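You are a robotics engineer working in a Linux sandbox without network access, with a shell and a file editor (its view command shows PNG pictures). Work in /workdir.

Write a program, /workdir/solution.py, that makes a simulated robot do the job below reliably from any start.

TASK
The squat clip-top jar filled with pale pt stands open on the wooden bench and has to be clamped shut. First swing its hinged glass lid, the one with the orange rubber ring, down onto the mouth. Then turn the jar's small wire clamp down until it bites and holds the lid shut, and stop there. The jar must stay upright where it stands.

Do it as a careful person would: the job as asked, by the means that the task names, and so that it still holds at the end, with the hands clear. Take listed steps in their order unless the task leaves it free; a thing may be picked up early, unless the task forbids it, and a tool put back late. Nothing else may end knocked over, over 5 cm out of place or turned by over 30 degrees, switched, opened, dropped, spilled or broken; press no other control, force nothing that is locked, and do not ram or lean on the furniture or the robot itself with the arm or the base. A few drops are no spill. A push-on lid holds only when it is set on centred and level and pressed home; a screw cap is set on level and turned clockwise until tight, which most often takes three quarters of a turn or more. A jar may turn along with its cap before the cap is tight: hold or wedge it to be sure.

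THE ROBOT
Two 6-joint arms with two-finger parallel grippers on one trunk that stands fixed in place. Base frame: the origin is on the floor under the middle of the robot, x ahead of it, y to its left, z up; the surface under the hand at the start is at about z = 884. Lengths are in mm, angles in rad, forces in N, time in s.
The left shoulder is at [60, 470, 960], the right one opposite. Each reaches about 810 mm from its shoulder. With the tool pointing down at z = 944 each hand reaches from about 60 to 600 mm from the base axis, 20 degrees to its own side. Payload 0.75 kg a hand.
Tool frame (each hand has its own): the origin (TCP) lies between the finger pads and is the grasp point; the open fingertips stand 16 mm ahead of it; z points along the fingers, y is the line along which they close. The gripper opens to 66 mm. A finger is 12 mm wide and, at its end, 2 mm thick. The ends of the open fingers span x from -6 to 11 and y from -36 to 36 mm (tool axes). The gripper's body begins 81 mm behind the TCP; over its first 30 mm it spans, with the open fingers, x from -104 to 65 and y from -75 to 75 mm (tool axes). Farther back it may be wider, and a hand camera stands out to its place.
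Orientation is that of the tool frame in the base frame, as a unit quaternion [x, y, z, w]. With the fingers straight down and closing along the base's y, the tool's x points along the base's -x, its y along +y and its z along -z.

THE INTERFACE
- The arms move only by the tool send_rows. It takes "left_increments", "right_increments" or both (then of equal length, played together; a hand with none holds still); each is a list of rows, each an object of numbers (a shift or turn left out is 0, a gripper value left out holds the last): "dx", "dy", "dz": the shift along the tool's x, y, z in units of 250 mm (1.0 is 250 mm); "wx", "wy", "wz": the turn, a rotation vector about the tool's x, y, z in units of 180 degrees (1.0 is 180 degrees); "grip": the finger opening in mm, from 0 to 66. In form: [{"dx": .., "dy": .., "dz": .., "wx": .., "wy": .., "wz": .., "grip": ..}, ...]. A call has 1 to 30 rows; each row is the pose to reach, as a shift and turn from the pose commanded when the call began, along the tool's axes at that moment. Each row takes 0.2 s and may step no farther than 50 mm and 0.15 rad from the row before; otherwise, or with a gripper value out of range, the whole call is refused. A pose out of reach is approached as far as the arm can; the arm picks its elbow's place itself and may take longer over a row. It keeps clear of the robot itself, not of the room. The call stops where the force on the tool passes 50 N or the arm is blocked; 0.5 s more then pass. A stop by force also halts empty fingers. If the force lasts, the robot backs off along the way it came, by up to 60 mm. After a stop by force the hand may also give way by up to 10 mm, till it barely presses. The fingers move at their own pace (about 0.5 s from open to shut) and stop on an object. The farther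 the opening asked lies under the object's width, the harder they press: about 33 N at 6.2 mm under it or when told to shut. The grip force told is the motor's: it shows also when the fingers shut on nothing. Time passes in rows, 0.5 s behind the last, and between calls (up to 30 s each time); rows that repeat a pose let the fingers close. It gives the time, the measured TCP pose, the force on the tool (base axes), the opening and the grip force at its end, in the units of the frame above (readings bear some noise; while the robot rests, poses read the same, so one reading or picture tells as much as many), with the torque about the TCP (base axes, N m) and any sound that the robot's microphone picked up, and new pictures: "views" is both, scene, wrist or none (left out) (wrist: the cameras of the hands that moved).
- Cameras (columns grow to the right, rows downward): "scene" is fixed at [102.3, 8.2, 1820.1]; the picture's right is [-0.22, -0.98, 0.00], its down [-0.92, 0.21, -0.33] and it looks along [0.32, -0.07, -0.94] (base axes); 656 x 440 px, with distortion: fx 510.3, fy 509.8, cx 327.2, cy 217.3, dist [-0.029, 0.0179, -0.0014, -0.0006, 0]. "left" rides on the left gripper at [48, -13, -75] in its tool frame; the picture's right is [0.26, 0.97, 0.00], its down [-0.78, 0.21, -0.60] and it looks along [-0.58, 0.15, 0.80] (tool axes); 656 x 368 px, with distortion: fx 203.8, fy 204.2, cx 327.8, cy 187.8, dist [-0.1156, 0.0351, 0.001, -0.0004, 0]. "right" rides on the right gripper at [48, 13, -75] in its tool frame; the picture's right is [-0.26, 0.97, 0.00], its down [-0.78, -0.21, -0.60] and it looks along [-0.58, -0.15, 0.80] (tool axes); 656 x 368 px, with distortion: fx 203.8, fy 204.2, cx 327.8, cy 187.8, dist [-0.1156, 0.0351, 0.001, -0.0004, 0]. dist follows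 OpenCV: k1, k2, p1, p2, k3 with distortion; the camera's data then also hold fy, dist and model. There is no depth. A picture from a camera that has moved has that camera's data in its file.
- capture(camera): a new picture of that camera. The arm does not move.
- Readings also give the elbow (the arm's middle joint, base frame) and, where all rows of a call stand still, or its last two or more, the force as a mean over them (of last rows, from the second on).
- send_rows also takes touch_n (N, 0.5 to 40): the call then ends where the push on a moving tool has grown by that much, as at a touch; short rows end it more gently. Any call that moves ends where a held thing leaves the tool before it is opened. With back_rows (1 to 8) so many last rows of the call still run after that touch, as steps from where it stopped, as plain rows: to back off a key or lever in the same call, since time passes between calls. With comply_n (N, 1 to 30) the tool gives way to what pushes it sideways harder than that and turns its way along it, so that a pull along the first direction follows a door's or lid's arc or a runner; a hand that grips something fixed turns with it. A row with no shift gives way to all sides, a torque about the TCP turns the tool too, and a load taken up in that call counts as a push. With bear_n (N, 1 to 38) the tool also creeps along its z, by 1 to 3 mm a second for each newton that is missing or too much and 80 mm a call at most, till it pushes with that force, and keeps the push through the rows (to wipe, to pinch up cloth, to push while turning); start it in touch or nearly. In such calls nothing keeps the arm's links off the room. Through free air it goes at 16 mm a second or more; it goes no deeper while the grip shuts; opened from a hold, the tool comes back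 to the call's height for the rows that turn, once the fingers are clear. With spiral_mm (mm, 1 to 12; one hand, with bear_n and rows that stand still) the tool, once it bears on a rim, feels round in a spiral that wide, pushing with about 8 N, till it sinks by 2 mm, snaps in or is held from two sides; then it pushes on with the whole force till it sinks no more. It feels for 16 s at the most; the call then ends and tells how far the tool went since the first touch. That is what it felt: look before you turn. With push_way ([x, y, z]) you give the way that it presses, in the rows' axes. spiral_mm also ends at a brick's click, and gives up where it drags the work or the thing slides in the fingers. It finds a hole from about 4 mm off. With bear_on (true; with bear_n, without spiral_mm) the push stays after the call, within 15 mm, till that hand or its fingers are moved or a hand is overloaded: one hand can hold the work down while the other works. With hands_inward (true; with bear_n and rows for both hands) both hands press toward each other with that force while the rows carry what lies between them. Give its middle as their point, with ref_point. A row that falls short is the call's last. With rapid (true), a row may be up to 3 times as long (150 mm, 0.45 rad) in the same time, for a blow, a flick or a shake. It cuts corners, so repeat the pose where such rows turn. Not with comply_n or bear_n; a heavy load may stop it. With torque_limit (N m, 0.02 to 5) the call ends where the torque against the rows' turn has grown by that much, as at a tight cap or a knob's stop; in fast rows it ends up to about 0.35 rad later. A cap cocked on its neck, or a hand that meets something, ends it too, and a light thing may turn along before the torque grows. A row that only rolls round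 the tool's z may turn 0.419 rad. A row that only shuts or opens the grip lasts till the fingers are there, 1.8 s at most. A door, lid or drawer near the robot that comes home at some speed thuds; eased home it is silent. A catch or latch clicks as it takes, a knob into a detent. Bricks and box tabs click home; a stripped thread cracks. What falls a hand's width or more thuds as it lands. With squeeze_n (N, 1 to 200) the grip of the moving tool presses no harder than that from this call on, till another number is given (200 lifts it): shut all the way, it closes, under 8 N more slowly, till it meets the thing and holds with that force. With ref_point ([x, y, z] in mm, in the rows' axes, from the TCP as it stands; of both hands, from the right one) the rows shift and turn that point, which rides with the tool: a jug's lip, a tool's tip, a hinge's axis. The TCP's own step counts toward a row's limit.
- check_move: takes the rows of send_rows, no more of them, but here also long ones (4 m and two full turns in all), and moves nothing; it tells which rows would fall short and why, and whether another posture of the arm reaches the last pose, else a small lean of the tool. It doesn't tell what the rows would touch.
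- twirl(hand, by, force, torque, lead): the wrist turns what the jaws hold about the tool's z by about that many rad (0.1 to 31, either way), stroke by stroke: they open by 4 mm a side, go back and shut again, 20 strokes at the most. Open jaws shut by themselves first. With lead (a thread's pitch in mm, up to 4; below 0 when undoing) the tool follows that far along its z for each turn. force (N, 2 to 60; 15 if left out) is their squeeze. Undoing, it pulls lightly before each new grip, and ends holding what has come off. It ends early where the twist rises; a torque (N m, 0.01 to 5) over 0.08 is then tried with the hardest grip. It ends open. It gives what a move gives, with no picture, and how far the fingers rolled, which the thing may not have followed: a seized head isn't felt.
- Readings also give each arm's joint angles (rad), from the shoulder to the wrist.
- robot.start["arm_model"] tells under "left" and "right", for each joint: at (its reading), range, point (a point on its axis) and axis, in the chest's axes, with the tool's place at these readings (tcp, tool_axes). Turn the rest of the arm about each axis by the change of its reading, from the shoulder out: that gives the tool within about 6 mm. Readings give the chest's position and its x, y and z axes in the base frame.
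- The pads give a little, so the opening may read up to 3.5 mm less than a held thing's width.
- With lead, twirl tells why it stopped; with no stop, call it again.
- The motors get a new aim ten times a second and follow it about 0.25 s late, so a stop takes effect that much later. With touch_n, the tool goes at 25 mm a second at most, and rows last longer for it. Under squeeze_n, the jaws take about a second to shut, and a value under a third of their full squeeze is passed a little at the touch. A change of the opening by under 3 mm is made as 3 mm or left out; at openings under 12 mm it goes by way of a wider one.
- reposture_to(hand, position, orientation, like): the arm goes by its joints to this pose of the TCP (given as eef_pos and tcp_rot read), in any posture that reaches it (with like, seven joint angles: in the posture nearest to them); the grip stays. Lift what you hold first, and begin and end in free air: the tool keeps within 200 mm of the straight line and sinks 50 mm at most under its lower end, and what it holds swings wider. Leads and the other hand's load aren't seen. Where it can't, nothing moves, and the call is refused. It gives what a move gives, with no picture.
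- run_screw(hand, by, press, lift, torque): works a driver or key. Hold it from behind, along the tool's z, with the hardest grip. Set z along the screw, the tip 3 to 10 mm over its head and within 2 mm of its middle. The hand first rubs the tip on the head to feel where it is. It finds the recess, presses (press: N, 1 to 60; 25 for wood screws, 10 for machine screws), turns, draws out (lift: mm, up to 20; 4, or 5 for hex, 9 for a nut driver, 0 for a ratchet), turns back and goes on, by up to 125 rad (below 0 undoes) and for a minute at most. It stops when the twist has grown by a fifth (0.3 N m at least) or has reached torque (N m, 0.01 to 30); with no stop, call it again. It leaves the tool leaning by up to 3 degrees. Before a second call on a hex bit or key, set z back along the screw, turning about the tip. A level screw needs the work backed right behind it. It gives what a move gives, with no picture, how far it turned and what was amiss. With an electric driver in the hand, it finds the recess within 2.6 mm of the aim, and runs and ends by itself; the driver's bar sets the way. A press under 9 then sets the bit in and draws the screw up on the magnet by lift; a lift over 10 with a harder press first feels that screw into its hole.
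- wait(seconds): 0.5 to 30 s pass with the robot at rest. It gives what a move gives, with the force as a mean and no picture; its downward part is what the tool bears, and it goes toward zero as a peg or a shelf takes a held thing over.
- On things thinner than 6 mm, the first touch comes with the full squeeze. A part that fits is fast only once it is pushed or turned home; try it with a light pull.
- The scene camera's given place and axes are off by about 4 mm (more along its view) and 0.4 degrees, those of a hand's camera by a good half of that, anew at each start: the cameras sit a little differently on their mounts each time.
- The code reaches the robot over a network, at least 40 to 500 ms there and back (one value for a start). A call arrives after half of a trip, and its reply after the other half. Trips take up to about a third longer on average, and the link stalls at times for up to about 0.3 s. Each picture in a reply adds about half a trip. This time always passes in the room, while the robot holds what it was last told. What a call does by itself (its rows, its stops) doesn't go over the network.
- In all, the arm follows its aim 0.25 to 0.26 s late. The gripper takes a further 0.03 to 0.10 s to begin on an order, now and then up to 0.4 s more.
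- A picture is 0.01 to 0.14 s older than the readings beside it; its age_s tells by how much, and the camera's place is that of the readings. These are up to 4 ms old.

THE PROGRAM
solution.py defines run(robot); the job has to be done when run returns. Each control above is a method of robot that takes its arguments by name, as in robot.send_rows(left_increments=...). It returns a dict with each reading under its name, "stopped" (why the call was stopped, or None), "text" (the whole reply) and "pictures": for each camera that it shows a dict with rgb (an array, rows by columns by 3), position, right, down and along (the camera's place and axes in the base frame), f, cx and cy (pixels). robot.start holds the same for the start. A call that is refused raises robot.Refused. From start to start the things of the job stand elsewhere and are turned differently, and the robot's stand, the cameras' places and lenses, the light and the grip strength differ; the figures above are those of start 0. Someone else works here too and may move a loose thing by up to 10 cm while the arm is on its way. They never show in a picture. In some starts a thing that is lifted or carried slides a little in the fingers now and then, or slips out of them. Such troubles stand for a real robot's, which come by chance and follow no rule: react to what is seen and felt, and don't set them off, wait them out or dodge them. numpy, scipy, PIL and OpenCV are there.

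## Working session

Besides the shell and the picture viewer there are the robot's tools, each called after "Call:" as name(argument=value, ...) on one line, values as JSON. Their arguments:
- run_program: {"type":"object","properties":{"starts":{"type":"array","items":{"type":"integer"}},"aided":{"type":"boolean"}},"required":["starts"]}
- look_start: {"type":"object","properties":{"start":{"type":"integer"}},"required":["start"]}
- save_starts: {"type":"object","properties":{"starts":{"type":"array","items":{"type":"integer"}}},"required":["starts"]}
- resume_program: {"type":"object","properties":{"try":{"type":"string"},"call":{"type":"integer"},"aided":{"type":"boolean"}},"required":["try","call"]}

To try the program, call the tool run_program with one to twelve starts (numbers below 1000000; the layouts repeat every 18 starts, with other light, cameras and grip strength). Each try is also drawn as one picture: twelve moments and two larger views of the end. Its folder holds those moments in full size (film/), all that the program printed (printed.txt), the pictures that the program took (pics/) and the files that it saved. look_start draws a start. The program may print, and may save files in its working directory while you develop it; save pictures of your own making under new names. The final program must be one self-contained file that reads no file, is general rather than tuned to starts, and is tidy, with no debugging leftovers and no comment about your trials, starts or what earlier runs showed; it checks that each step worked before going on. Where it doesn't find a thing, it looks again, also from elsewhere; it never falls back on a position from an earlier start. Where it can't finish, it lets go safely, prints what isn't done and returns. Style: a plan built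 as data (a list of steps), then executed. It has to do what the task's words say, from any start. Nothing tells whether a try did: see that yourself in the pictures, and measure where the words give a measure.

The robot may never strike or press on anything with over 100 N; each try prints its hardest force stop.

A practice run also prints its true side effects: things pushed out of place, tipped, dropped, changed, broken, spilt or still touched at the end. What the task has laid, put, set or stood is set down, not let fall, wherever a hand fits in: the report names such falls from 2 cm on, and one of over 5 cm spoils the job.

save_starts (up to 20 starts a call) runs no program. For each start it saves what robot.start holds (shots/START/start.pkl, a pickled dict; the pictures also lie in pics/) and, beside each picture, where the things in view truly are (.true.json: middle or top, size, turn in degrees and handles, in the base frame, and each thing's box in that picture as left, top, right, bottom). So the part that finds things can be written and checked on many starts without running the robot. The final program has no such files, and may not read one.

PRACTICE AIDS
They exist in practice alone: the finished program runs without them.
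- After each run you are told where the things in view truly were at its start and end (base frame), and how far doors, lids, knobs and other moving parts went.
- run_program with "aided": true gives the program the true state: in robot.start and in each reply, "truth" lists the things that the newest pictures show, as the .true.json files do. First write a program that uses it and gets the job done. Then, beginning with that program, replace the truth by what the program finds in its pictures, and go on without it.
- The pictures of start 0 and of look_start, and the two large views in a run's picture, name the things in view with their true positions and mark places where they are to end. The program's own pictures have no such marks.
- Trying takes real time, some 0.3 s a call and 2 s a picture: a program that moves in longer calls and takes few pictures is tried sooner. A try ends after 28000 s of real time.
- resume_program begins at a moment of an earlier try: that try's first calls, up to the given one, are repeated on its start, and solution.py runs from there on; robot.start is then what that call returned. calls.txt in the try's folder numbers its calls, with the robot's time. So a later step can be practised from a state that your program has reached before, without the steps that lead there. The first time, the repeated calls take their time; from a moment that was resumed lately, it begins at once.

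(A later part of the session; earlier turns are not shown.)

```bash
cd /workdir && wc -l src/*.py && cat src/g_job.py
```

```text
   52 src/a_head.py
   60 src/b_jar.py
  181 src/c_see.py
   94 src/d_kin.py
  101 src/e_hand.py
  170 src/f_plan.py
  367 src/g_job.py
 1025 total
# ---------------------------------------------------------------------------- the robot at work

SURE, PLAIN, FAINT = 0.61, 0.52, 0.44                        # scores of sightings
# Doubts about the jar: x, y, z, yaw, lid, clamp, size.
ANYWHERE = np.array([85, 125, 10, 9, 0.12, 0.2, 0.015])
AROUND = np.array([50, 50, 10, 9, 0.12, 0.2, 0.015])
SHOVED = np.array([40, 40, 2, 0.08, 0.12, 0.15, 0.003])
NEARBY = np.array([15, 15, 1, 0.04, 0.05, 0.15, 0.003])
KNOWN = np.array([6, 6, 4, 0.025, 0.05, 0.15, 0.003])
LIDS = np.radians([125, 102, 79, 0])                         # guesses of how the lid stands
WORK_AREA = Jar(np.array([460, 0, 884 + JAR_HEIGHT]), 0.0)   # middle of what both hands reach on the bench


class Job:
    """The robot, what it has learnt about the jar, and what it has done so far."""

    def __init__(self, robot):
        self.robot = robot
        self.hands = [Hand(robot.start, side) for side in SIDES]
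        self.eye = np.array(robot.start["pictures"]["scene"]["position"])
        self.jar = self.home = self.worker = None
        self.found = self.clicked = False
        self.presses = 0

    def other(self, hand):
        return self.hands[1 - self.hands.index(hand)]

    @property
    def helper(self):
        return self.other(self.worker)

    def listen(self, reply):
        self.clicked |= any(line.startswith("heard") and "click" in line for line in reply["text"].splitlines())
        return reply

    def drive(self, commands, **fingers):
        """Play the commands of one hand, or of both together."""
        for first in range(0, max(map(len, commands.values())), 30):
            rows = {f"{hand.side}_increments": [dict(row, **fingers) for row in hand.rows(own[first:first + 30])]
                    for hand, own in commands.items() if own[first:]}
            reply = self.listen(self.robot.send_rows(**rows))
            for hand in self.hands:
                hand.read(reply)
            if reply["stopped"] or any(np.abs(hand.q - hand.sent).max() > 0.2 for hand in commands):
                for hand in self.hands:
                    hand.relax()
                raise Trouble(f"an arm was held up ({reply['stopped'] or 'it fell short'})")

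    def move(self, hand, postures, step=22.0, free=True):
        """Go through the postures, `step` mm a row."""
        self.drive({hand: hand.commands(hand.divide([hand.aim, *postures], step, 0.11))})
        if free:
            hand.learn()

    def travel(self, hand, goal):
        """Go round the jar and the other arm, which first makes room if it has to and may."""
        other, jar = self.other(hand), self.jar or WORK_AREA
        lacking, way = route(hand, goal, jar, other)
        if lacking > 8 and other.way_out is None:
            self.move(other, route(other, rest_posture(other.chain), jar, hand)[1])
            way = route(hand, goal, jar, other)[1]
        self.move(hand, way)

    def grip(self, hand, opening):
        for _ in range(3):
            if abs(hand.opening - opening) < 5:
                return
            self.drive({hand: [hand.sent] * 4}, grip=opening)
        raise Trouble(f"the {hand.side} fingers do not follow")

    def limber(self, hands):
        """Rock the joints a little in free air, to learn how much they drag in this posture."""
        homes = {hand: hand.aim for hand in hands}
        for by in (0.015, -0.015, 0.02, 0):
            self.drive({hand: hand.commands(np.linspace(hand.aim, home + by * np.array([1, -1, 1, 1, -1, 1]), 4)[1:])
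                        for hand, home in homes.items()})
            for hand in hands:
                hand.learn()

    def picture(self, hand=None):
        """A new picture of that hand's camera or else of the fixed one."""
        name = hand.side if hand else "scene"
        return Picture(self.listen(self.robot.capture(camera=name))["pictures"][name], hand)

    def look(self, hand):
        """Update the jar and the hand's offset; whether the fixed camera and the hand's showed the jar."""
        far = find(self.picture(), [self.jar], NEARBY, 4)
        if far.score > PLAIN:
            self.jar = replace(self.jar, mouth=far.jar.mouth, yaw=(far if self.jar.is_open else self).jar.yaw)
        near = find(self.picture(hand), variants(self.jar, [self.jar.lid]), KNOWN, 6)
        if near.score > FAINT:
            self.jar = replace(self.jar, yaw=near.jar.yaw, clamp=near.jar.clamp)
            hand.calibrate(near.error, self.jar.mouth - near.jar.mouth)
        return far.score > PLAIN, near.score > FAINT

    def sees(self, hand, within=12.0):
        """Whether the jar still shows where it was."""
        before = self.jar.mouth - hand.offset
        return any(self.look(hand)) and length(self.jar.mouth - hand.offset - before) < within


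# ---------------------------------------------------------------------------- the steps

def variants(jar, lids):
    """The jar with each of these lid angles, its clamp as believed or else still up."""
    clamps = [jar.clamp] if jar.clamp > CLAMP_OPEN - 0.3 else [jar.clamp, CLAMP_OPEN]
    return [replace(jar, lid=lid, clamp=clamp) for clamp in clamps for lid in lids]


def search(picture, spot, doubt, last):
    """The best sighting round that spot; one that goes with what was last known is preferred."""
    if last is None:
        return find(picture, variants(spot, LIDS[:-1]), doubt, 12)
    anew = find(picture, variants(spot, LIDS), doubt, 12)
    kept = find(picture, variants(last, LIDS), SHOVED, 4)
    return anew if anew.score > kept.score + 0.06 else kept


def most_credible(sightings):
    """Credit and jar of the best sighting, where agreement between two cameras counts extra."""
    def credit(seen):
        return seen.score + 0.12 * any(
            other.score > FAINT and length(other.picture.position - seen.picture.position) > 100
            and length(other.jar.place("lid", RING_MARKS) - seen.jar.place("lid", RING_MARKS)).max() < 30
            for other in sightings)

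    best = max(sightings, key=credit)
    return credit(best), best.jar


def view_posture(hand, jar):
    return hand.posture(view_point(jar, hand.stance), hand.stance)


def watch(job, hand, spot, others=None):
    others = [job.other(hand).balls()] if others is None else others
    job.travel(hand, watch_posture(hand.chain, spot, others, job.eye))
    job.grip(hand, OPEN)


def find_jar(job):
    """Look with the fixed camera and, while that leaves doubt, with the hands from several places."""
    sightings = [search(job.picture(), WORK_AREA, ANYWHERE, job.jar)]
    for shift in (None, None, [0, -130, 0], [0, 130, 0], [100, -60, 0], [-60, 60, 0], None):
        credit, best = most_credible(sightings)
        if credit > SURE:
            break
        spot = best if shift is None else replace(WORK_AREA, mouth=WORK_AREA.mouth + shift)
        job.worker = job.helper if job.worker else min(job.hands, key=lambda hand: length(hand.tip - spot.mouth))
        job.travel(job.helper, rest_posture(job.helper.chain))
        watch(job, job.worker, spot)
        sightings += [search(job.picture(job.worker), replace(spot, clamp=CLAMP_OPEN), AROUND, job.jar),
                      search(job.picture(), WORK_AREA, ANYWHERE, job.jar)]
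    credit, best = most_credible(sightings)
    job.found = credit > FAINT
    if job.found:
        job.jar = best if best.is_open else replace(best, lid=0)


def take_bearings(job):
    """Bring both hands high over the jar, where a look at it tells how their joints are biased."""
    for hand in job.hands:
        hand.forget()
        watch(job, hand, job.jar)


def face_lid(job):
    """Turn one hand as it will swing the lid, while the other watches from out of its way."""
    job.worker, job.worker.stance = choose_lid_stance(job.hands, job.jar)
    hand = job.worker
    ready = view_posture(hand, job.jar)
    way = hand.posture(lid_way(job.jar, hand.stance), hand.stance)
    watch(job, job.helper, job.jar, hand.chain.balls(np.array([*way[::3], ready])))
    job.travel(hand, ready)
    job.limber([hand])


def reach_behind_lid(job):
    hand = job.worker
    job.look(hand)
    job.grip(hand, 0)
    job.travel(hand, hand.posture(lid_way(job.jar, hand.stance)[0], hand.stance))


def swing_lid(job):
    hand = job.worker
    hand.way_out = 30 * UP - 10 * hand.stance[:, 2]
    job.move(hand, hand.posture(lid_way(job.jar, hand.stance), hand.stance), step=6)
    back_off(job, hand)
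    ready, job.jar = view_posture(hand, job.jar), replace(job.jar, lid=0)
    job.travel(hand, ready)


def face_jar(job):
    """Bring both hands to where they see the jar, already turned as they will work."""
    first = job.worker or job.hands[0]
    (job.worker, job.worker.stance), (_, job.helper.stance) = choose_clamp_stances(job.hands, job.jar)
    for hand in (first, job.other(first), first):
        goal = view_posture(hand, job.jar)
        if np.abs(goal - hand.aim).max() > 0.01:
            job.travel(hand, goal)
        job.grip(hand, OPEN)
    job.limber(job.hands)


def reach_over_lid(job):
    hand = job.helper
    job.grip(hand, 0)
    job.travel(hand, hand.posture(hold_way(job.jar, hand.stance)[0], hand.stance))


def hold_lid(job):
    """Come down on the lid and lean on it from wherever it stops the fingers."""
    hand = job.helper
    hand.way_out = 35 * UP
    job.move(hand, [hand.posture(hand.goal() - hand.way_out, hand.stance)], 4, free=False)
    hand.heading[1:3] = 1                                    # shoulder and elbow bear down, however they came
    job.drive({hand: hand.commands([hand.aim] * 6, -12 * UP)})
    if hand.miss()[2] < -14:
        raise Trouble("the fingers did not meet the lid")
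    hand.aim = hand.q
    job.drive({hand: hand.commands([hand.aim] * 3, -20 * UP)})


def put_back(job):
    """Slide the jar back under the holding fingers to where it stood before the clamp was first pressed."""
    hand, shift = job.helper, (job.home - job.jar.mouth) * [1, 1, 0]
    shift *= min(1, 30 / length(shift))                      # the fingers stay on the lid even if they slip
    way = hand.divide([hand.aim, hand.posture(hand.goal() + shift, hand.stance)], 2, 0.1)
    job.drive({hand: hand.commands(way, 7 * shift / length(shift) - 20 * UP)})
    job.jar = replace(job.jar, mouth=job.jar.mouth + shift + hand.miss() * [1, 1, 0])
    hand.aim, hand.heading[1:3] = hand.q, 1
    job.drive({hand: hand.commands([hand.aim] * 3, -20 * UP)})
    job.travel(job.worker, view_posture(job.worker, job.jar))


def lower_clamp(job):
    hand = job.worker
    if not job.look(hand)[1]:
        raise Trouble("the hand's camera does not show the clamp")
    way = hand.posture(clamp_way(job.jar, hand.stance) + (0, 4, -4)[job.presses % 3] * UP, hand.stance)
    job.grip(hand, 0)
    job.travel(hand, way[0])
    hand.way_out = 20 * job.jar.front - 15 * hand.stance[:, 2]
    job.jar, job.clicked = replace(job.jar, clamp=CLAMP_ANGLES[-1]), False
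    for piece in (way[1:3], way[3:6], way[6:8], way[8:]):
        job.move(hand, piece, 3, free=len(piece) > 1)


def press_clamp(job):
    """Push the lever harder and harder until it clicks, while the other hand holds against that."""
    hand, holder, front = job.worker, job.helper, job.jar.front
    start, trim = hand.goal(), np.zeros(3)
    job.home = job.home if job.presses else job.jar.mouth
    job.presses += 1
    for force in (5, 8, 13, 19, 25, 31, 37, 43):
        lacking = start - hand.tip - hand.offset
        advance = lacking @ front
        if job.clicked or advance > 10 + 0.2 * force or length(holder.miss()) > 16:
            break
        trim = np.clip(trim + 0.6 * (lacking - advance * front), -10, 10)
        # Turning along with the lever leaves the work to the wrist, whose joints drag least.
        tool = turn(np.cross(UP, front), 0.003 * max(force - 8, 0)) @ hand.stance
        way = np.linspace(hand.aim, hand.posture(start + trim - (advance + 2) * front, tool), 5)[1:]
        against = 0.5 * force + 0.6 * np.clip(-holder.miss() @ front, -5, 15)
        job.drive({hand: hand.commands(way, -force * front),
                   holder: holder.commands([holder.aim] * 4, against * front - min(20 + 0.45 * force, 30) * UP)})


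def back_off(job, hand):
    if hand.way_out is not None:
        tip = hand.chain.pose(hand.aim)[0]
        goal, hand.way_out = hand.chain.posture(tip + hand.way_out, hand.stance), None
        if hand.chain.slack(goal) > -0.05:
            job.move(hand, [goal], 5)


def let_go(job):
    """Take the force off both hands together, then free the working hand before the holding one."""
    if any(hand.push.any() for hand in job.hands):
        job.drive({hand: hand.commands([hand.aim] * 6, hand.push * UP / 2) for hand in job.hands})
    for hand in (job.worker, job.helper) if job.worker else ():
        if hand.push.any():
            job.drive({hand: hand.commands([hand.aim] * 5)})
        back_off(job, hand)


def stand_back(job):
    let_go(job)
    job.jar = replace(job.jar, clamp=0)
    job.travel(job.helper, rest_posture(job.helper.chain))
    job.travel(job.worker, view_posture(job.worker, job.jar))
    job.grip(job.worker, OPEN)


def withdraw(job):
    let_go(job)
    for hand in sorted(job.hands, key=lambda hand: -hand.tip[2]):
        if np.abs(rest_posture(hand.chain) - hand.aim).max() > 0.05:
            job.travel(hand, rest_posture(hand.chain))


def lid_open(job):
    return job.jar.is_open


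def unclamped(job):
    return not job.clicked or job.jar.clamp > 0.4


def slid(job):
    return unclamped(job) and job.presses > 0 and 12 < length((job.home - job.jar.mouth)[:2]) < 55


@dataclass(frozen=True)
class Step:
    aim: str
    do: callable
    worked: callable
    needed: callable = lambda job: True


RETREAT = Step("take the hands away", withdraw, lambda job: all(length(hand.miss()) < 40 for hand in job.hands))
PLAN = [
    Step("find the jar", find_jar, lambda job: job.found),
    Step("take the hands' bearings", take_bearings, lambda job: all(any(job.look(hand)) for hand in job.hands), unclamped),
    Step("face the lid", face_lid, lambda job: job.sees(job.helper, within=25), lid_open),
    Step("reach behind the lid", reach_behind_lid, lambda job: job.sees(job.helper), lid_open),
    Step("swing the lid shut", swing_lid, lambda job: job.sees(job.helper, within=25), lid_open),
    Step("face the jar with both hands", face_jar, lambda job: job.look(job.worker)[1] and job.look(job.helper)[1], unclamped),
    Step("reach over the lid", reach_over_lid, lambda job: job.sees(job.worker), unclamped),
    Step("hold the lid down", hold_lid, lambda job: job.helper.miss()[2] > -5, unclamped),
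    Step("put the jar back", put_back, lambda job: job.helper.miss()[2] > -5, slid),
    Step("turn the clamp down", lower_clamp, lambda job: length(job.worker.miss()) < 15, unclamped),
    Step("press the clamp until it bites", press_clamp, lambda job: job.clicked, unclamped),
    Step("see that the clamp stays down", stand_back,
         lambda job: any(job.look(job.worker)) and not unclamped(job), unclamped),
    RETREAT,
]
ROUNDS = 5


def carry_out(job, plan):
    """Run the steps that are still needed; what went wrong, or None."""
    for step in plan:
        try:
            if step.needed(job):
                step.do(job)
                if not step.worked(job):
                    raise Trouble("its check failed")
        except (Trouble, job.robot.Refused) as trouble:
            return f"could not {step.aim}: {trouble}"
    return None


def run(robot):
    job = Job(robot)
    for _ in range(ROUNDS):
        failure = carry_out(job, PLAN)
        if failure is None:
            print("Done: the lid is shut and the clamp has clicked home.")
            return
        print(f"Letting go, {failure}.")
        for _ in range(3):
            if carry_out(job, [RETREAT]) is None:
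                break
    print(f"Not done: {failure}.")
```

```bash
cd /workdir && cat src/a_head.py src/b_jar.py src/c_see.py
```

```text
"""Shut a clip-top jar with two arms.

One hand swings the glass lid over until it settles on the mouth.  Then one hand holds the
lid down, which also keeps the jar in place, while the other turns the wire clamp down until
it clicks.  Lengths are in mm, angles in rad and forces in N.
"""
import itertools
from dataclasses import dataclass, replace
from functools import cached_property

import cv2
import numpy as np
from scipy import linalg, ndimage
from scipy.spatial.transform import Rotation

X, Y, UP = np.eye(3)
SIDES = ("left", "right")


class Trouble(Exception):
    """A step did not have the effect that it should have."""


def turn(axis, angle):
    """Rotation matrices about one axis, for an angle or an array of angles."""
    k = np.cross(np.eye(3), axis / np.linalg.norm(axis))
    angle = np.asarray(angle, float)[..., None, None]
    return np.eye(3) + np.sin(angle) * k + (1 - np.cos(angle)) * (k @ k)


def apply(rot, vector):
    return (rot @ np.asarray(vector)[..., None])[..., 0]


def back(rot):
    return np.swapaxes(rot, -1, -2)


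def length(vector):
    return np.linalg.norm(vector, axis=-1)


def spread(shift, angle):
    """Covariance of a pose that is in doubt by that much along and about each axis."""
    return np.diag(np.repeat([shift, angle], 3) ** 2)


def angle_about(axis, a, b):
    """The turn about the axis that takes direction a towards direction b."""
    return np.arctan2(np.cross(a, b) @ axis, np.sum(a * b, -1) - (a @ axis) * (b @ axis))


# ---------------------------------------------------------------------------- the jar
# Jar frame: origin in the middle of the mouth, x from the hinge to the clamp, z up.

JAR_RADIUS, JAR_HEIGHT, LID_TOP = 45.0, 85.0, 18.0
HINGE, PIVOT = np.array([-50.0, 0, 2]), np.array([50.0, 0, -14])
LID_OPEN, CLAMP_OPEN = np.radians(125), np.radians(80)
LEVER_MIDDLE, LEVER_HALF = np.array([52.0, 0, -33.5]), np.array([2.0, 10, 19.5])


def cylinder_gap(points, radius, low, high):
    side = length(points[..., :2]) - radius
    end = np.abs(points[..., 2] - (low + high) / 2) - (high - low) / 2
    return np.where((side > 0) & (end > 0), np.hypot(side, end), np.maximum(side, end))


@dataclass(frozen=True)
class Jar:
    """Where the jar stands and how far its lid and its clamp are open."""
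    mouth: np.ndarray
    yaw: float
    lid: float = LID_OPEN
    clamp: float = CLAMP_OPEN
    size: float = 1.0

    def frame(self, part):
        """Origin and axes of "body", "lid" or "clamp"; all three agree on a shut jar."""
        pivot, angle = {"body": (HINGE, 0), "lid": (HINGE, self.lid), "clamp": (PIVOT, self.clamp)}[part]
        stand, swing = turn(UP, self.yaw), turn(-Y, angle)
        return self.mouth + self.size * stand @ (pivot - swing @ pivot), stand @ swing

    def place(self, part, points):
        origin, axes = self.frame(part)
        return origin + self.size * np.asarray(points, float) @ axes.T

    def local(self, part, points):
        origin, axes = self.frame(part)
        return (points - origin) @ axes / self.size

    def gap(self, points, parts=("body", "lid", "clamp")):
        """Distance from each point to the nearest of the parts."""
        shapes = {
            "body": lambda p: cylinder_gap(p, JAR_RADIUS, -JAR_HEIGHT, 0),
            "lid": lambda p: cylinder_gap(p, JAR_RADIUS + 2, 0, LID_TOP),
            "clamp": lambda p: length(np.maximum(np.abs(p - LEVER_MIDDLE) - LEVER_HALF, 0)),
        }
        return self.size * np.min([shapes[part](self.local(part, points)) for part in parts], axis=0)

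    @property
    def front(self):
        return turn(UP, self.yaw) @ X

    @property
    def is_open(self):
        return self.lid > 0.3

    @property
    def bench(self):
        return self.mouth[2] - self.size * JAR_HEIGHT


# ---------------------------------------------------------------------------- seeing the jar

def circle(radius, height, count):
    angles = np.linspace(0, 2 * np.pi, count + 1)
    return np.stack([radius * np.cos(angles), radius * np.sin(angles), np.full(count + 1, height)], -1)


def disc(width):
    return cv2.getStructuringElement(cv2.MORPH_ELLIPSE, (int(width) | 1,) * 2)


def sample(image, pixels):
    return ndimage.map_coordinates(image, [pixels[..., 1], pixels[..., 0]], order=1, cval=np.nan)


def steps_up_to(limit, step):
    return step * np.arange(-round(limit / step), round(limit / step) + 1)


def bent_wire(corners, count):
    return np.vstack([np.linspace(a, b, count, endpoint=False) for a, b in zip(corners, corners[1:])] + [corners[-1]])


REDNESS = np.float32([1, -0.75, -0.25])
RING_INNER, RING_OUTER, RING_HEIGHT, RING_THICKNESS = 33.0, 44.0, 1.0, 3.0
RING_MARKS = circle((RING_INNER + RING_OUTER) / 2, RING_HEIGHT, 12)[1:]
LEVER_WIRE = bent_wire(PIVOT + [[0.5, -10.3, 0], [2.3, -8.2, -38.2], [2.3, 8.2, -38.2], [0.5, 10.3, 0]], 10)
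# Lines that show in pictures: name, the part that carries the line, and its points.
LINES = [("ring", "lid", circle(RING_OUTER, RING_HEIGHT, 48)),
         ("ring", "lid", circle(RING_INNER, RING_HEIGHT, 36)[::-1]),
         ("pate", "body", circle(41, -24, 36)),
         ("neck", "body", circle(41.8, -13.5, 40)),
         ("neck", "lid", circle(40, 9.8, 24)),
         ("lever", "clamp", LEVER_WIRE)]
LINE_WEIGHTS = {"ring": 0.5, "pate": 0.15, "neck": 0.15, "lever": 0.2}
LINE_NAMES = np.array([name for name, _, points in LINES for _ in points[1:]])


class Picture:
    """A picture and its camera, whose shift and turn about `swivel` are in doubt by `spread`."""

    def __init__(self, data, hand=None):
        self.data, self.position = data, np.array(data["position"], float)
        self.axes = Rotation.from_matrix(np.transpose([data["right"], data["down"], data["along"]])).as_matrix()
        self.swivel, self.spread = self.position, spread(4, 0.007)
        if hand:
            read_tip, read_tool = hand.chain.pose(hand.q - hand.chain.bias)
            rot = hand.tool @ read_tool.T
            self.position, self.axes = hand.tip + rot @ (self.position - read_tip), rot @ self.axes
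            self.swivel, self.spread = hand.tip, hand.spread()
        colour = cv2.GaussianBlur(np.float32(data["rgb"]), (0, 0), 0.7) + 12
        self.light = np.log(colour).mean(-1)
        self.pale = self.light - np.log(colour) @ REDNESS
        self.red = (np.log(colour + 18) + colour / 80) @ REDNESS

    def project(self, points):
        local = (points - self.position) @ self.axes
        x, y = np.moveaxis(local[..., :2] / np.maximum(local[..., 2:], 1), -1, 0)
        k1, k2, p1, p2, k3 = self.data.get("dist", np.zeros(5))
        r = np.minimum(x * x + y * y, 5)
        gain = 1 + r * (k1 + r * (k2 + r * k3))
        column = self.data["f"] * (x * gain + 2 * p1 * x * y + p2 * (r + 2 * x * x))
        row = self.data.get("fy", self.data["f"]) * (y * gain + 2 * p2 * x * y + p1 * (r + 2 * y * y))
        return np.stack([column + self.data["cx"], row + self.data["cy"]], -1)

    def focus(self, point):
        """Bring out what is as narrow as the ring or the wire would be at that point."""
        self.scale = self.data["f"] / max((point - self.position) @ self.axes[:, 2], 100)
        speck, patch = disc(5 * self.scale + 3), disc(32 * self.scale + 2)
        ground = cv2.morphologyEx(cv2.morphologyEx(self.red, cv2.MORPH_CLOSE, speck), cv2.MORPH_OPEN, patch)
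        self.rubber = np.maximum(self.red - ground, 0)
        self.steel = sum(cv2.morphologyEx(self.light, kind, disc(3 * self.scale + 3))
                         for kind in (cv2.MORPH_TOPHAT, cv2.MORPH_BLACKHAT))

    def shifts(self, point, doubt):
        """Likely shifts of a point that cover all places where it may show, 5 mm apart across the view."""
        effect = np.hstack([np.eye(3), np.cross(point - self.swivel, np.eye(3))])
        total = np.diag(doubt ** 2) + effect @ self.spread @ effect.T
        across = linalg.null_space([point - self.position])
        squares, directions = np.linalg.eigh(across.T @ total @ across)
        grid = np.array(list(itertools.product(*(steps_up_to(3 * np.sqrt(square), 5) for square in squares))))
        return grid / squares @ (total @ across @ directions).T

    def votes(self, jars, shifts):
        """A rough match of the ring and the lever with the picture, for each jar and each shift of it."""
        total = 0
        for weight, image, part, points in ((1.0, self.rubber, "lid", RING_MARKS),
                                            (0.4, self.steel, "clamp", LEVER_WIRE[4::4])):
            near, wide = (cv2.GaussianBlur(np.minimum(4 * image, 1), (0, 0), mm * self.scale) for mm in (2, 10))
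            seen = [sample(near - wide, self.project(shifts[:, None] + jar.place(part, points))) for jar in jars]
            total = total + weight * np.nan_to_num(seen).mean(-1)
        return total


@dataclass(frozen=True)
class Sighting:
    """The jar as fitted to one picture, with the error of that picture's camera (shift, turn)."""
    picture: Picture
    jar: Jar
    error: np.ndarray
    surprise: float                                          # sum of squares of the fit's changes, in doubts

    def changed(self, by, surprise=0.0):
        jar = self.jar
        state = np.array([jar.yaw, jar.lid, jar.clamp, jar.size]) + by[3:7]
        return Sighting(self.picture, Jar(jar.mouth + by[:3], *state), self.error + by[7:], self.surprise + surprise)

    def pixels(self, lift=0.0):
        """The two ends of each piece of the lines in the picture."""
        lines = [self.jar.place(part, points + lift * UP) for _, part, points in LINES]
        ends = np.concatenate([np.stack([line[:-1], line[1:]]) for line in lines], 1)
        swivel, rot = self.picture.swivel, Rotation.from_rotvec(self.error[3:]).as_matrix()
        return self.picture.project((ends - swivel - self.error[:3]) @ rot + swivel)

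    def probe(self, reach):
        """For each piece: its normal, how far along that the picture shows it, and how clearly."""
        picture, (start, end) = self.picture, self.pixels()
        normal = (end - start)[:, ::-1] * [1, -1] / np.maximum(length(end - start), 1e-6)[:, None]
        steps = np.linspace(-reach, reach, 25)
        at = lambda image, by: sample(image, (start + end)[:, None] / 2 + (steps + by)[..., None] * normal[:, None])
        face = np.sign(self.jar.local("lid", picture.position)[2] - RING_HEIGHT)
        rim = np.abs(np.sum((self.pixels(RING_THICKNESS / 2)[0] - start) * normal, -1))[:, None]
        width = 1.2 + picture.scale
        ring = (at(picture.rubber, face * (1.2 - rim)) - at(picture.rubber, face * (-1.2 - rim))) / 0.24
        pate = (at(picture.pale, 1.2) - at(picture.pale, -1.2)) / 0.3
        slopes = [at(picture.light, 0) - at(picture.light, side) for side in (-width, width)]
        wire = np.maximum(np.min(slopes, 0), -0.8 * np.max(slopes, 0)) / 0.12
        names = LINE_NAMES[:, None]
        answer = np.nan_to_num(np.select([names == "ring", names == "pate"], [ring, pate], wire))
        answer = ndimage.uniform_filter1d(answer / np.hypot(1, answer / 2), 5, axis=0)
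        best = np.argmax(answer * (1 - 0.5 * (steps / reach) ** 2), 1)
        return normal, steps[best], np.clip(answer[np.arange(len(best)), best], 0, 1)

    def support(self):
        """How well the picture bears out each kind of line, from 0 to 1."""
        tolerance = 0.6 + 0.7 * self.picture.scale
        _, miss, clear = self.probe(3 * tolerance)
        agreement = clear * np.exp(-0.5 * (miss / tolerance) ** 2)
        return {name: agreement[LINE_NAMES == name].mean() for name in LINE_WEIGHTS}

    @cached_property
    def score(self):
        """From 0 to 1, and never much more than the ring's support."""
        support = self.support()
        total = sum(LINE_WEIGHTS[name] * share for name, share in support.items())
        return min(total, support["ring"] + 0.1) - 0.004 * self.surprise

    def fitted(self, first, doubt):
        """Starting from the change `first`, pull the lines onto the picture."""
        units = linalg.block_diag(np.diag(doubt), np.linalg.cholesky(self.picture.spread))
        change = np.linalg.solve(units, first)
        for reach in (7, 5, 4, 3, 2, 2):
            now = self.changed(units @ change)
            normal, miss, clear = now.probe(1.5 + reach * self.picture.scale)
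            middle = now.pixels().mean(0)
            slope = np.transpose([np.sum((now.changed(nudge).pixels().mean(0) - middle) * normal, -1) / 0.001
                                  for nudge in 0.001 * units.T])
            step, noise = np.zeros(len(units)), 0.5 + 0.25 * reach * self.picture.scale
            for widen in (3, 1.5, 1, 1):
                weight = 0.5 * clear ** 2 / (noise ** 2 + ((miss - slope @ step) / widen) ** 2)
                step = np.linalg.solve(slope.T * weight @ slope + np.eye(len(units)), slope.T * weight @ miss - change)
            change = change + step
        return self.changed(units @ change, change @ change)


def find(picture, guesses, doubt, tries):
    """The best sighting within three doubts (x, y, z, yaw, lid, clamp, size) of any of the guesses."""
    picture.focus(guesses[0].mouth)
    shifts = picture.shifts(guesses[0].mouth, doubt[:3])
    turns = steps_up_to(min(3 * np.sqrt(doubt[3] ** 2 + picture.spread[5, 5]), np.pi), 0.12)
    sightings = []
    for guess in guesses:
        votes = picture.votes([replace(guess, yaw=guess.yaw + by) for by in turns], shifts)
        unfitted = Sighting(picture, guess, np.zeros(6), 6 * (guess.clamp - guesses[0].clamp) ** 2)
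        for _ in range(tries):
            i, j = np.unravel_index(votes.argmax(), votes.shape)
            sightings.append(unfitted.fitted(np.r_[shifts[j], turns[i], np.zeros(9)], doubt))
            votes[np.ix_(np.cos(turns - turns[i]) > 0.995, length(shifts - shifts[j]) < 25)] = -np.inf
    return max(sightings, key=lambda sighting: sighting.score)
```

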